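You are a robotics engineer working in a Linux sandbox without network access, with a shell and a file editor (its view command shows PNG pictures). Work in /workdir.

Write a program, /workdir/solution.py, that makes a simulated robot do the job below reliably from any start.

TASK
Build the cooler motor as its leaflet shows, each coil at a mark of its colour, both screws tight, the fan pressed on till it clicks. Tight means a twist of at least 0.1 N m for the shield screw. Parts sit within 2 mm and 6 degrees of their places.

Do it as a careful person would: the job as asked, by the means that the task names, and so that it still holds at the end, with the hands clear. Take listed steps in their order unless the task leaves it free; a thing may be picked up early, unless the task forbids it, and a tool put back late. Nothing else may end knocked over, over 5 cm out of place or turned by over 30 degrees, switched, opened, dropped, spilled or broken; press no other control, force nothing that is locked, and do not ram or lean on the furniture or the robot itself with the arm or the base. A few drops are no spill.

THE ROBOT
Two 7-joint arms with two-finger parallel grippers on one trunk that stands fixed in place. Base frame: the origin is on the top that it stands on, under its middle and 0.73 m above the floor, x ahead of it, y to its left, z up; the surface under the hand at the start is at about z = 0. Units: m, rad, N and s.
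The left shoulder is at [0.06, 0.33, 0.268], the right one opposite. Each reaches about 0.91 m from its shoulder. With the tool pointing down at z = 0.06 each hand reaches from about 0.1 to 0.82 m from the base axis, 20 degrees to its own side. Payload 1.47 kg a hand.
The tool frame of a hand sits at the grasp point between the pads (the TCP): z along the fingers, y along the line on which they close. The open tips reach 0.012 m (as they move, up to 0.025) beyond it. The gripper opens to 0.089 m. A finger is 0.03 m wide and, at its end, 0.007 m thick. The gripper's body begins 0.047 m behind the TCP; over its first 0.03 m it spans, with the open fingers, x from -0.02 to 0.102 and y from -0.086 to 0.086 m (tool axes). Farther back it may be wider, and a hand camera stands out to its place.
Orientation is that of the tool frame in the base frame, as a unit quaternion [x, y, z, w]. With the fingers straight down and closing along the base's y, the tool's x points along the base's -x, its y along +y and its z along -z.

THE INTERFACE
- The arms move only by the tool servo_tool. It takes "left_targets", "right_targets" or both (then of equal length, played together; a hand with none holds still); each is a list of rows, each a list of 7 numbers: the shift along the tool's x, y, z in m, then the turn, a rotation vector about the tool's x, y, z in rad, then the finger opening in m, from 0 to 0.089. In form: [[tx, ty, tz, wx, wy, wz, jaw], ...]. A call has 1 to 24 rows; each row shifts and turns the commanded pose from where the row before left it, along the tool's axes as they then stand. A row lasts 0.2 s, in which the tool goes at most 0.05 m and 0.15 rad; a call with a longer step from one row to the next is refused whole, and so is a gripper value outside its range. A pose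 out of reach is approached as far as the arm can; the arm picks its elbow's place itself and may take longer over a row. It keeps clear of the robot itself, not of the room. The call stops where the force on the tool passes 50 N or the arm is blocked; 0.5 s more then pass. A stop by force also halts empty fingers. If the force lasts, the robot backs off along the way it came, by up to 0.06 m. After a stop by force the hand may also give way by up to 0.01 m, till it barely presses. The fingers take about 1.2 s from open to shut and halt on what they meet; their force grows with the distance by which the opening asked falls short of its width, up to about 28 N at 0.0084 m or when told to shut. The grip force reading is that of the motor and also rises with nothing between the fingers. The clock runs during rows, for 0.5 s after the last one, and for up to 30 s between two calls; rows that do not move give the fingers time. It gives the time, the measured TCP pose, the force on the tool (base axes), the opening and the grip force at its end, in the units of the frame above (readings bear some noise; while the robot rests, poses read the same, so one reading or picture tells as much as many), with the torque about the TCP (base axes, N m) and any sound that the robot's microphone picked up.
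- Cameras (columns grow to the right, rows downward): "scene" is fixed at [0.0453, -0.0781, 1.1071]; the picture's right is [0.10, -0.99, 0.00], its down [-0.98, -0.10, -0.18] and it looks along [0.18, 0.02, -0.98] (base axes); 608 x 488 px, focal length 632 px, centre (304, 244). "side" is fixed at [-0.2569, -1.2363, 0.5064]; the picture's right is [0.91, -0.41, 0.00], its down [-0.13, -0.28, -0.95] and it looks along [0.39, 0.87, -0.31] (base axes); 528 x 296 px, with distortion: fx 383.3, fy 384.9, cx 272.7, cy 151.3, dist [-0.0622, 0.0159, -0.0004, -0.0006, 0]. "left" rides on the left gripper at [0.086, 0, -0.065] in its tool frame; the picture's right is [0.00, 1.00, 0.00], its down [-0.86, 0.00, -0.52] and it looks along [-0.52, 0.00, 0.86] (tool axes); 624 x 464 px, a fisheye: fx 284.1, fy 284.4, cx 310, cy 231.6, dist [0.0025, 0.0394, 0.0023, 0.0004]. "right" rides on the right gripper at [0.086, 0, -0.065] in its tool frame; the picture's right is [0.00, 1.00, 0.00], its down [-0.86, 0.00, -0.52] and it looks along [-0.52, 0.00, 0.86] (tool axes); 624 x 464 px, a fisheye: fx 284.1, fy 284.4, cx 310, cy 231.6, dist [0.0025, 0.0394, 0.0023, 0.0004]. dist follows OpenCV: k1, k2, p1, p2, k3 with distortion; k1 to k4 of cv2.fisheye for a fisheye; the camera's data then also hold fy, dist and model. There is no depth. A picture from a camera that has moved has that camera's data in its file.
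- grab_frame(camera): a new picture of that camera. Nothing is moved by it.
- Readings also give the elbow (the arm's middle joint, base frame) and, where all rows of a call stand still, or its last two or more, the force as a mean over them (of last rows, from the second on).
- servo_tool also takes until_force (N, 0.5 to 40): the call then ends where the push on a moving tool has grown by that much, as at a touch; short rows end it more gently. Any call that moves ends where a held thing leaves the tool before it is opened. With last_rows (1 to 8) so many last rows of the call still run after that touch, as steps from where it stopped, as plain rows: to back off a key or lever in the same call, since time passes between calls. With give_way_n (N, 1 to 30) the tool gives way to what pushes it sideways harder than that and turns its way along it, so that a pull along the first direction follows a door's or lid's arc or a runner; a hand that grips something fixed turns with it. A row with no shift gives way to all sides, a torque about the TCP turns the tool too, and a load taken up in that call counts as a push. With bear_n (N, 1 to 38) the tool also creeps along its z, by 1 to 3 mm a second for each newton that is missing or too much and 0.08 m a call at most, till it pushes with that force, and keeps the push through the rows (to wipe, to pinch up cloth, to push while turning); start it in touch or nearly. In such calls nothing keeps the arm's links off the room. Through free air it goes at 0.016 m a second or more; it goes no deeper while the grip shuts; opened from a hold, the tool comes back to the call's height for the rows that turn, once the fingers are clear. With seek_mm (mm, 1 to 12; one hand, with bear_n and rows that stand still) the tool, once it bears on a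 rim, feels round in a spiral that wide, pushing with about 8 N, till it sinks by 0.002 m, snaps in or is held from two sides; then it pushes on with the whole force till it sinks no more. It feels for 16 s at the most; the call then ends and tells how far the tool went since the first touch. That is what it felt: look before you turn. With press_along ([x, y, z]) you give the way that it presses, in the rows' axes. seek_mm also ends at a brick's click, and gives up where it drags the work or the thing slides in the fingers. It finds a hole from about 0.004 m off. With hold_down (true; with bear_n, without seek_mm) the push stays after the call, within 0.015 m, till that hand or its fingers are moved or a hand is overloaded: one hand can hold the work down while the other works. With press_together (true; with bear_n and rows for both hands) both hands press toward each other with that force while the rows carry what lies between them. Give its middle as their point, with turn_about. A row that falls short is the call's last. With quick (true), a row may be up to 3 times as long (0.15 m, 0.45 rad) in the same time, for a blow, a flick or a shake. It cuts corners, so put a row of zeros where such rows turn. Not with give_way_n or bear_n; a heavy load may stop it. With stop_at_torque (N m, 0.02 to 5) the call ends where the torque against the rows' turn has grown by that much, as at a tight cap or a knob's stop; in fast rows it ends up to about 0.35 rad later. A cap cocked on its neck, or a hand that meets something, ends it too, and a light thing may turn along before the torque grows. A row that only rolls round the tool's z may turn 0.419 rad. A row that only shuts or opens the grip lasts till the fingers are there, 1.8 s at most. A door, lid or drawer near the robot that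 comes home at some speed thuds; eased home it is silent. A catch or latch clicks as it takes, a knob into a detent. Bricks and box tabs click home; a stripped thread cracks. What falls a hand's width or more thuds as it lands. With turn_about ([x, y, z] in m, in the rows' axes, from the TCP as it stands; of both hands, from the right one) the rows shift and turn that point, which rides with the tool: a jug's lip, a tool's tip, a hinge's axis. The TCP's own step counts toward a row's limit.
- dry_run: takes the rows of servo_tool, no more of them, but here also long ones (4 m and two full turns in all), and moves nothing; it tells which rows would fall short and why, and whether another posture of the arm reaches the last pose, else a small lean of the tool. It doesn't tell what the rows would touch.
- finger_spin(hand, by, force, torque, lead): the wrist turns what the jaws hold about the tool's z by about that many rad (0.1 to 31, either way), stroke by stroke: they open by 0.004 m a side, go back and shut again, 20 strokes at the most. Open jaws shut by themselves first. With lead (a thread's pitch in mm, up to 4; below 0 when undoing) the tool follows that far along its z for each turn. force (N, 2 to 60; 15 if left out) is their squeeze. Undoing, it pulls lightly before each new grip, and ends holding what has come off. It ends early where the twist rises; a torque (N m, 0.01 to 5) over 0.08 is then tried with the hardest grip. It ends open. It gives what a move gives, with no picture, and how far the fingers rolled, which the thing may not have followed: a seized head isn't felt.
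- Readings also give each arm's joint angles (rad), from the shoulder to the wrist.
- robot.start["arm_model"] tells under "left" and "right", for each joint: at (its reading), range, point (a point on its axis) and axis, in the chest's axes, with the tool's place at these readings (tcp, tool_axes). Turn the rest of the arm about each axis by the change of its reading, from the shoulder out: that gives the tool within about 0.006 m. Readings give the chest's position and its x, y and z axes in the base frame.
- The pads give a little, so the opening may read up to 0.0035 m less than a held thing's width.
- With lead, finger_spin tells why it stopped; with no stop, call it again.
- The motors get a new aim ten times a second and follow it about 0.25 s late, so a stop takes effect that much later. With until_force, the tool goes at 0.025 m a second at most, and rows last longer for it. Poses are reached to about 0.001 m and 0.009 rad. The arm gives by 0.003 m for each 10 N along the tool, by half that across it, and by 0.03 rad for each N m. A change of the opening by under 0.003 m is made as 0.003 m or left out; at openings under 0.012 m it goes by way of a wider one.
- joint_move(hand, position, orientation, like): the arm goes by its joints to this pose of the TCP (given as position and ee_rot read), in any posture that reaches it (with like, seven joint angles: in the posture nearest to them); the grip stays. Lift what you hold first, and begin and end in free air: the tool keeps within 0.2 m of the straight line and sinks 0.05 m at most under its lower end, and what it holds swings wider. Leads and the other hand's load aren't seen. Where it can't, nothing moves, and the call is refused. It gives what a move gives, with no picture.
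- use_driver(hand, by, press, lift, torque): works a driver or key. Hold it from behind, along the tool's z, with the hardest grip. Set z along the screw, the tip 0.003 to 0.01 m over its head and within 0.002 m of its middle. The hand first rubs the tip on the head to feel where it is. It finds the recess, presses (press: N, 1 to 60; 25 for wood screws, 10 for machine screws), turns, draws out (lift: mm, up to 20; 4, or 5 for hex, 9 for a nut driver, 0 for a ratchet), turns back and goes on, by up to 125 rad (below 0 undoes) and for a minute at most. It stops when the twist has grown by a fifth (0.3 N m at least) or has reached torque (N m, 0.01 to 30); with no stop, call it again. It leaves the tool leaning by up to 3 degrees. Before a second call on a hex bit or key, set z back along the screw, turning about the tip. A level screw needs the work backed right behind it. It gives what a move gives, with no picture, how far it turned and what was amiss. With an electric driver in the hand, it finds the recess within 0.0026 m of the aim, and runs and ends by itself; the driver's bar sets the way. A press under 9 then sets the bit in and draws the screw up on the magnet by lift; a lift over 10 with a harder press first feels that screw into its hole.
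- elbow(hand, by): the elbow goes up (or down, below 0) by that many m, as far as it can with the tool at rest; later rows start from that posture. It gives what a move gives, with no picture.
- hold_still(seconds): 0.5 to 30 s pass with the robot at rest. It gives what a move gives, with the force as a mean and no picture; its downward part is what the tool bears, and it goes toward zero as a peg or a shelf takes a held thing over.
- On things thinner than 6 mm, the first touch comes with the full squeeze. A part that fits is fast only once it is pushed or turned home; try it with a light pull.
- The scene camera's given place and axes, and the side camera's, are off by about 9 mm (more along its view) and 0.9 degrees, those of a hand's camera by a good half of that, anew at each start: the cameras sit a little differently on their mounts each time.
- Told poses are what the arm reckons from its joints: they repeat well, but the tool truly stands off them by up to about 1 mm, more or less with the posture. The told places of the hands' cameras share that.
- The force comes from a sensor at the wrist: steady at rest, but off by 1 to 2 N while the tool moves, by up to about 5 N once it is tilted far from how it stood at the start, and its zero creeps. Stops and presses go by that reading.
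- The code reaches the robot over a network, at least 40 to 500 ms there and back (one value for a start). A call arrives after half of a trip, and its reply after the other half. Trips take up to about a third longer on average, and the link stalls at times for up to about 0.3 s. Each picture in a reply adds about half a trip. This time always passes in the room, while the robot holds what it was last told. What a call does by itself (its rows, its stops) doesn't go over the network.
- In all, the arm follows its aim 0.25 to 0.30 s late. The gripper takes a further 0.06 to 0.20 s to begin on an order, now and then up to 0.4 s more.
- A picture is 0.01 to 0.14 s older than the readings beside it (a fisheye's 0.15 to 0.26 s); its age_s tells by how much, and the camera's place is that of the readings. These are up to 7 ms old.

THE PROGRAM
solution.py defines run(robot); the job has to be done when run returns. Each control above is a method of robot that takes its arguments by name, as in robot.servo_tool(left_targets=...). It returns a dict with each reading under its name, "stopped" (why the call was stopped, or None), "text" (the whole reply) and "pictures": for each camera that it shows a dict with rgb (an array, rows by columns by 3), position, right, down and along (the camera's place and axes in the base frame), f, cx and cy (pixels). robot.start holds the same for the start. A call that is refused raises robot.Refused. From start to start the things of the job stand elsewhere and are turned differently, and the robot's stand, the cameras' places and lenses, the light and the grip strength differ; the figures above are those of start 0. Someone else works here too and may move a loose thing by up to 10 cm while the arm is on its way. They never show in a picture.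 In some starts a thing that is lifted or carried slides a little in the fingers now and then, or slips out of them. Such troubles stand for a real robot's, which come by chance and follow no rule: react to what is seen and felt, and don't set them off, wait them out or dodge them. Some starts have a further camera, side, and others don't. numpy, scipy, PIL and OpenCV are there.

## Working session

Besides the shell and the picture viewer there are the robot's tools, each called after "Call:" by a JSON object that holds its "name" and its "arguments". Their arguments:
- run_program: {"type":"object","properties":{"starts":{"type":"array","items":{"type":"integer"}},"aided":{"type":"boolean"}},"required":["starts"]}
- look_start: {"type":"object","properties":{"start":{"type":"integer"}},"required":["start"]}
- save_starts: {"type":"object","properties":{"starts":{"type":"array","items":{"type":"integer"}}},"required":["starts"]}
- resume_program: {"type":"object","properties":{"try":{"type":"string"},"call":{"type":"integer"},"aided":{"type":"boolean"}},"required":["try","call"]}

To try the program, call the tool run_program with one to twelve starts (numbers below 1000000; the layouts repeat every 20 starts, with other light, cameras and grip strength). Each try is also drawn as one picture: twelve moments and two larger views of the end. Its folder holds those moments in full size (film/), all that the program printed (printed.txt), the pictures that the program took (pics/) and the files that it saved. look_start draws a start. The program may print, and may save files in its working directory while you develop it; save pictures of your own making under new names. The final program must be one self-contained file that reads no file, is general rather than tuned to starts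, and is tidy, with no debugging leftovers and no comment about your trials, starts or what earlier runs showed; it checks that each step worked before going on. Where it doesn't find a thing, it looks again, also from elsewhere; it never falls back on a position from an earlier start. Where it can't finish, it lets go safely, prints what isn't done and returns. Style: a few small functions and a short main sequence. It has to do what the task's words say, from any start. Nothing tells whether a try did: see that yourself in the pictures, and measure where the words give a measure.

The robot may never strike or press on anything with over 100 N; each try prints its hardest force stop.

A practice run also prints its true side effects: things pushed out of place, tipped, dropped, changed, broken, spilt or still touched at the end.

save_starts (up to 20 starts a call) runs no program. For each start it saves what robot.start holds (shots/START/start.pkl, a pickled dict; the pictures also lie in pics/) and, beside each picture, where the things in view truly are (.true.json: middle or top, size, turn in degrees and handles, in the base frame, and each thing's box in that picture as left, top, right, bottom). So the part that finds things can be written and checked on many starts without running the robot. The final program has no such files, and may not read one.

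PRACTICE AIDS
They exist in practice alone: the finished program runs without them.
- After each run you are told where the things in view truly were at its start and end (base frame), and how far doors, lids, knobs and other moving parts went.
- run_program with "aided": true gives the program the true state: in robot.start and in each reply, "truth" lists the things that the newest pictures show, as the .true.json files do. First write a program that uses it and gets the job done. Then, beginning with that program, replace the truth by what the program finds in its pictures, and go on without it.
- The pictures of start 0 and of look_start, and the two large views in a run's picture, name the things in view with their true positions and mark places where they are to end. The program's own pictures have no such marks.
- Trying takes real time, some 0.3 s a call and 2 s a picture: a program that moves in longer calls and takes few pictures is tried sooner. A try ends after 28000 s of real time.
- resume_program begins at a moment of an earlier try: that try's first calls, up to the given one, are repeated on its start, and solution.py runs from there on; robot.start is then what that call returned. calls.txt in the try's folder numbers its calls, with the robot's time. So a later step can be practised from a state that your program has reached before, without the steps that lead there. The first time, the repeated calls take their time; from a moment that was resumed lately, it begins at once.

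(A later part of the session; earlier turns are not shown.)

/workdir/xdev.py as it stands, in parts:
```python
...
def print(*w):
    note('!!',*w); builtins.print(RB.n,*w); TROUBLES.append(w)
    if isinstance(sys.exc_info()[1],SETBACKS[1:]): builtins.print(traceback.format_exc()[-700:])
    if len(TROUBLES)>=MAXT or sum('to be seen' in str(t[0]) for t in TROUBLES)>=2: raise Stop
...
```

```bash
cd /workdir; for d in runs/03[3-9]_* runs/04[0-5]_*; do echo -n "${d#runs/} $(stat -c '%y' $d/solution.py | cut -c12-16)-$(stat -c '%y' $d/printed.txt | cut -c12-16) $(wc -l < $d/calls.txt); "; done; echo; stat -c '%y' runs/046_start141/solution.py final_v3.py
```

```text
033_start1 08:30-09:11 769; 034_start40 09:27-11:01 822; 034_start41 09:26-10:40 774; 034_start42 09:27-10:54 850; 034_start45 09:27-10:39 776; 034_start46 09:26-09:56 328; 034_start47 09:27-10:28 743; 034_start48 09:26-09:54 286; 034_start50 09:27-10:10 549; 034_start53 09:27-11:17 914; 034_start56 09:27-10:02 431; 034_start57 09:27-10:59 806; 034_start58 09:26-10:02 494; 035_start57 11:29-12:36 796; 036_start4 12:46-12:48 361; 036_start5 12:46-12:48 385; 036_start6 12:46-12:54 378; 036_start7 12:46-12:48 353; 037_start47 13:14-14:32 860; 037_start50 13:15-14:52 935; 037_start60 13:15-15:12 1146; 037_start61 13:14-14:41 877; 037_start63 13:14-14:33 867; 037_start65 13:14-14:30 766; 037_start66 13:14-14:32 860; 037_start68 13:14-15:03 991; 037_start74 13:15-14:46 1071; 037_start76 13:14-15:07 1108; 037_start77 13:15-14:30 822; 037_start78 13:14-13:56 529; 038_start0 15:19-15:21 82; 039_start82 15:31-17:18 1065; 039_start83 15:30-17:28 1109; 039_start84 15:31-17:33 1193; 039_start85 15:30-17:03 884; 039_start86 15:31-17:14 938; 039_start87 15:30-17:23 1152; 039_start89 15:31-17:07 983; 039_start92 15:31-17:20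 906; 039_start93 15:31-17:17 1152; 039_start94 15:31-17:06 949; 039_start97 15:31-17:09 893; 039_start98 15:30-17:10 938; 040_start3 17:58-18:09 178; 040_start4 17:58-18:10 197; 040_start7 17:58-18:04 88; 041_start100 18:17-19:44 893; 041_start101 18:17-19:46 902; 041_start104 18:17-19:32 530; 041_start107 18:18-19:51 1103; 041_start108 18:17-19:48 1002; 041_start110 18:18-20:02 1059; 041_start111 18:17-19:40 884; 041_start113 18:18-20:14 1161; 041_start115 18:17-19:18 866; 041_start116 18:17-19:57 1036; 041_start118 18:17-19:56 1003; 041_start119 18:18-20:03 1012; 042_start13 20:33-20:50 268; 042_start7 20:33-20:45 197; 043_start13 20:52-21:04 219; 043_start3 20:52-21:02 157; 044_start122 21:06-23:01 1158; 044_start123 21:06-23:05 1496; 044_start124 21:07-22:39 981; 044_start125 21:07-23:11 1188; 044_start126 21:06-22:58 1202; 044_start127 21:06-23:00 1183; 044_start129 21:06-23:07 1609; 044_start132 21:06-22:42 922; 044_start134 21:07-22:38 999; 044_start135 21:06-22:30 872; 044_start136 21:07-23:04 1299; 044_start137 21:06-22:27 730; 045_start123 00:09-00:18 149; 045_start129 00:09-00:18 144; 
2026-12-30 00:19:55.319823060 +0000
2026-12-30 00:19:06.856230524 +0000
```

```bash
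cd /workdir; cp final_v3.py solution.py; for d in runs/046_*; do cmp -s solution.py $d/solution.py && echo -n "same " || echo -n "DIFFERENT "; done; echo; python -c "
import importlib.util as u
s=u.spec_from_file_location('s','solution.py'); m=u.module_from_spec(s); s.loader.exec_module(m); print('loads, run:', callable(m.run))"; grep -n "^import\|^from" solution.py; echo '--- file access / leftovers:'; grep -n -i "[^._a-z]open(\|pickle\|np\.load\|imread\|imwrite\|truth\|debug\|note(\|todo\|trial\|start [0-9]\|run [0-9]\|layout" solution.py | cut -c1-160; echo '--- main:'; sed -n '/^def run/,$p' solution.py; echo '--- printed:'; for d in runs/046_*; do echo "== ${d#runs/}"; cut -c1-150 $d/printed.txt | tail -14; done
```

```text
same same same same same same same same same same same same 
loads, run: True
7:import re
8:from contextlib import suppress
9:from dataclasses import dataclass
10:from functools import lru_cache
11:from itertools import islice, product
13:import cv2
14:import numpy as np
15:from numpy.linalg import inv as inverse
16:from scipy.optimize import least_squares
17:from scipy.spatial import ConvexHull
18:from scipy.spatial.transform import Rotation
--- file access / leftovers:
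--- main:
def run(robot):
    bench = Bench(robot)
    before, after = ([(step.kind.name, fit, [step], 16) for step in steps] for steps in (BEFORE_SCREWING, AFTER_SCREWING))
    jobs = [("finding the parts", survey, [], 3), *before, ("tightening the screws", screw_down, [], 1), *after]
    with suppress(Missing, *SETBACKS):
        while jobs:
            _, action, arguments, tries = jobs[0]
            persist(action, bench, *arguments, tries=tries)
            jobs.pop(0)
    with suppress(*SETBACKS):
        persist(clear_away, bench)
    print("Not done: " + ", ".join(job[0] for job in jobs) if jobs else "The motor is built.")
--- printed:
== 046_start140
the yellow coil slipped out; trying again
the driver has slid in the hand or off the screw; trying again
the driver has slid in the hand or off the screw; trying again
the screw is not tight yet; trying again
the screw is not tight yet; trying again
the driver has swung between the pads; trying again
the driver slipped out; trying again
the driver had to be drawn out of a corner; trying again
the driver had to be drawn out of a corner; trying again
the driver had to be drawn out of a corner; trying again
the driver had to be drawn out of a corner; trying again
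the driver had to be drawn out of a corner; trying again
the driver has slid in the hand or off the screw; trying again
The motor is built.
== 046_start141
The motor is built.
== 046_start143
the driver had to be drawn out of a corner; trying again
the driver had to be drawn out of a corner; trying again
the driver had to be drawn out of a corner; trying again
the driver had to be drawn out of a corner
the driver had to be drawn out of a corner; trying again
the driver had to be drawn out of a corner; trying again
the driver had to be drawn out of a corner; trying again
the driver had to be drawn out of a corner; trying again
the driver had to be drawn out of a corner; trying again
the driver had to be drawn out of a corner; trying again
the driver had to be drawn out of a corner; trying again
the driver had to be drawn out of a corner
the driver had to be drawn out of a corner
Not done: tightening the screws, slinger, fan
== 046_start148
the screw is not tight yet; trying again
the driver has slid in the hand or off the screw; trying again
The motor is built.
== 046_start149
The motor is built.
== 046_start150
the red coil slipped out; trying again
the red coil is not where it was; trying again
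the red coil slipped out; trying again
the yellow coil slipped out; trying again
the fingers met something at the rotor; trying again
the screw is not tight yet; trying again
the screw is not tight yet; trying again
The motor is built.
== 046_start151
the red coil is not where it was; trying again
the driver has slid in the hand or off the screw; trying again
the screw is not tight yet; trying again
the driver has swung between the pads; trying again
the screw is not tight yet; trying again
The motor is built.
== 046_start153
The motor is built.
== 046_start156
the screw is not tight yet; trying again
The motor is built.
== 046_start157
the rotor is not where it was; trying again
the driver has slid in the hand or off the screw; trying again
the driver has swung between the pads; trying again
The motor is built.
== 046_start158
the yellow coil slipped out; trying again
the driver has slid in the hand or off the screw; trying again
the screw is not tight yet; trying again
the driver has slid in the hand or off the screw; trying again
The motor is built.
== 046_start159
the yellow coil slipped out; trying again
the yellow coil lies otherwise than it seemed; trying again
the shield lies otherwise than it seemed; trying again
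the shield lies otherwise than it seemed; trying again
the shield lies otherwise than it seemed; trying again
the shield lies otherwise than it seemed; trying again
the screw would not go in; trying again
the driver has slid in the hand or off the screw; trying again
the screw is not tight yet; trying again
the driver has swung between the pads; trying again
the screw is not tight yet; trying again
The motor is built.
```

View /workdir/runs/046_start143/film.png

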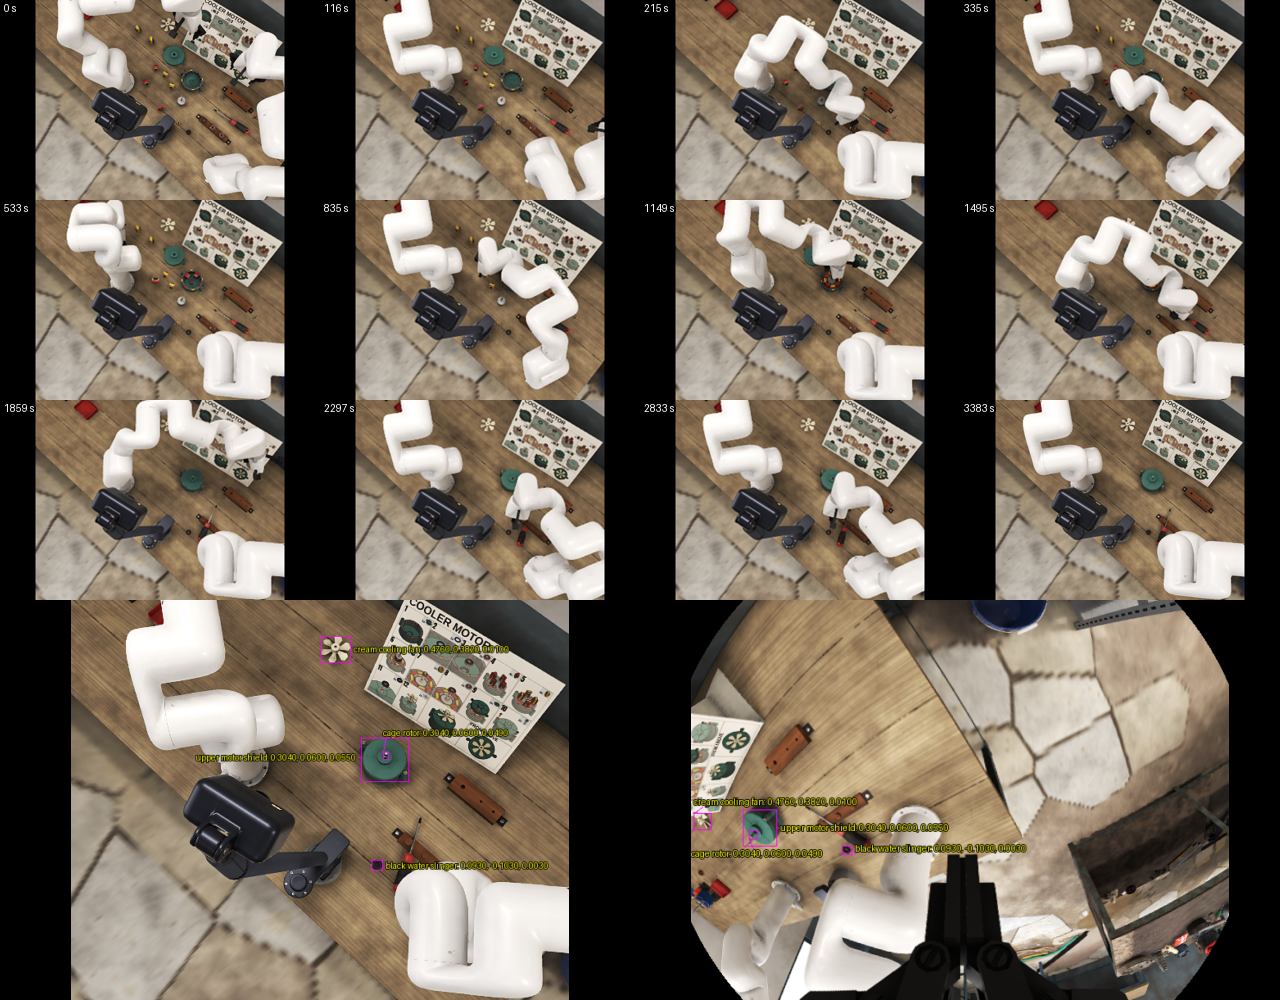

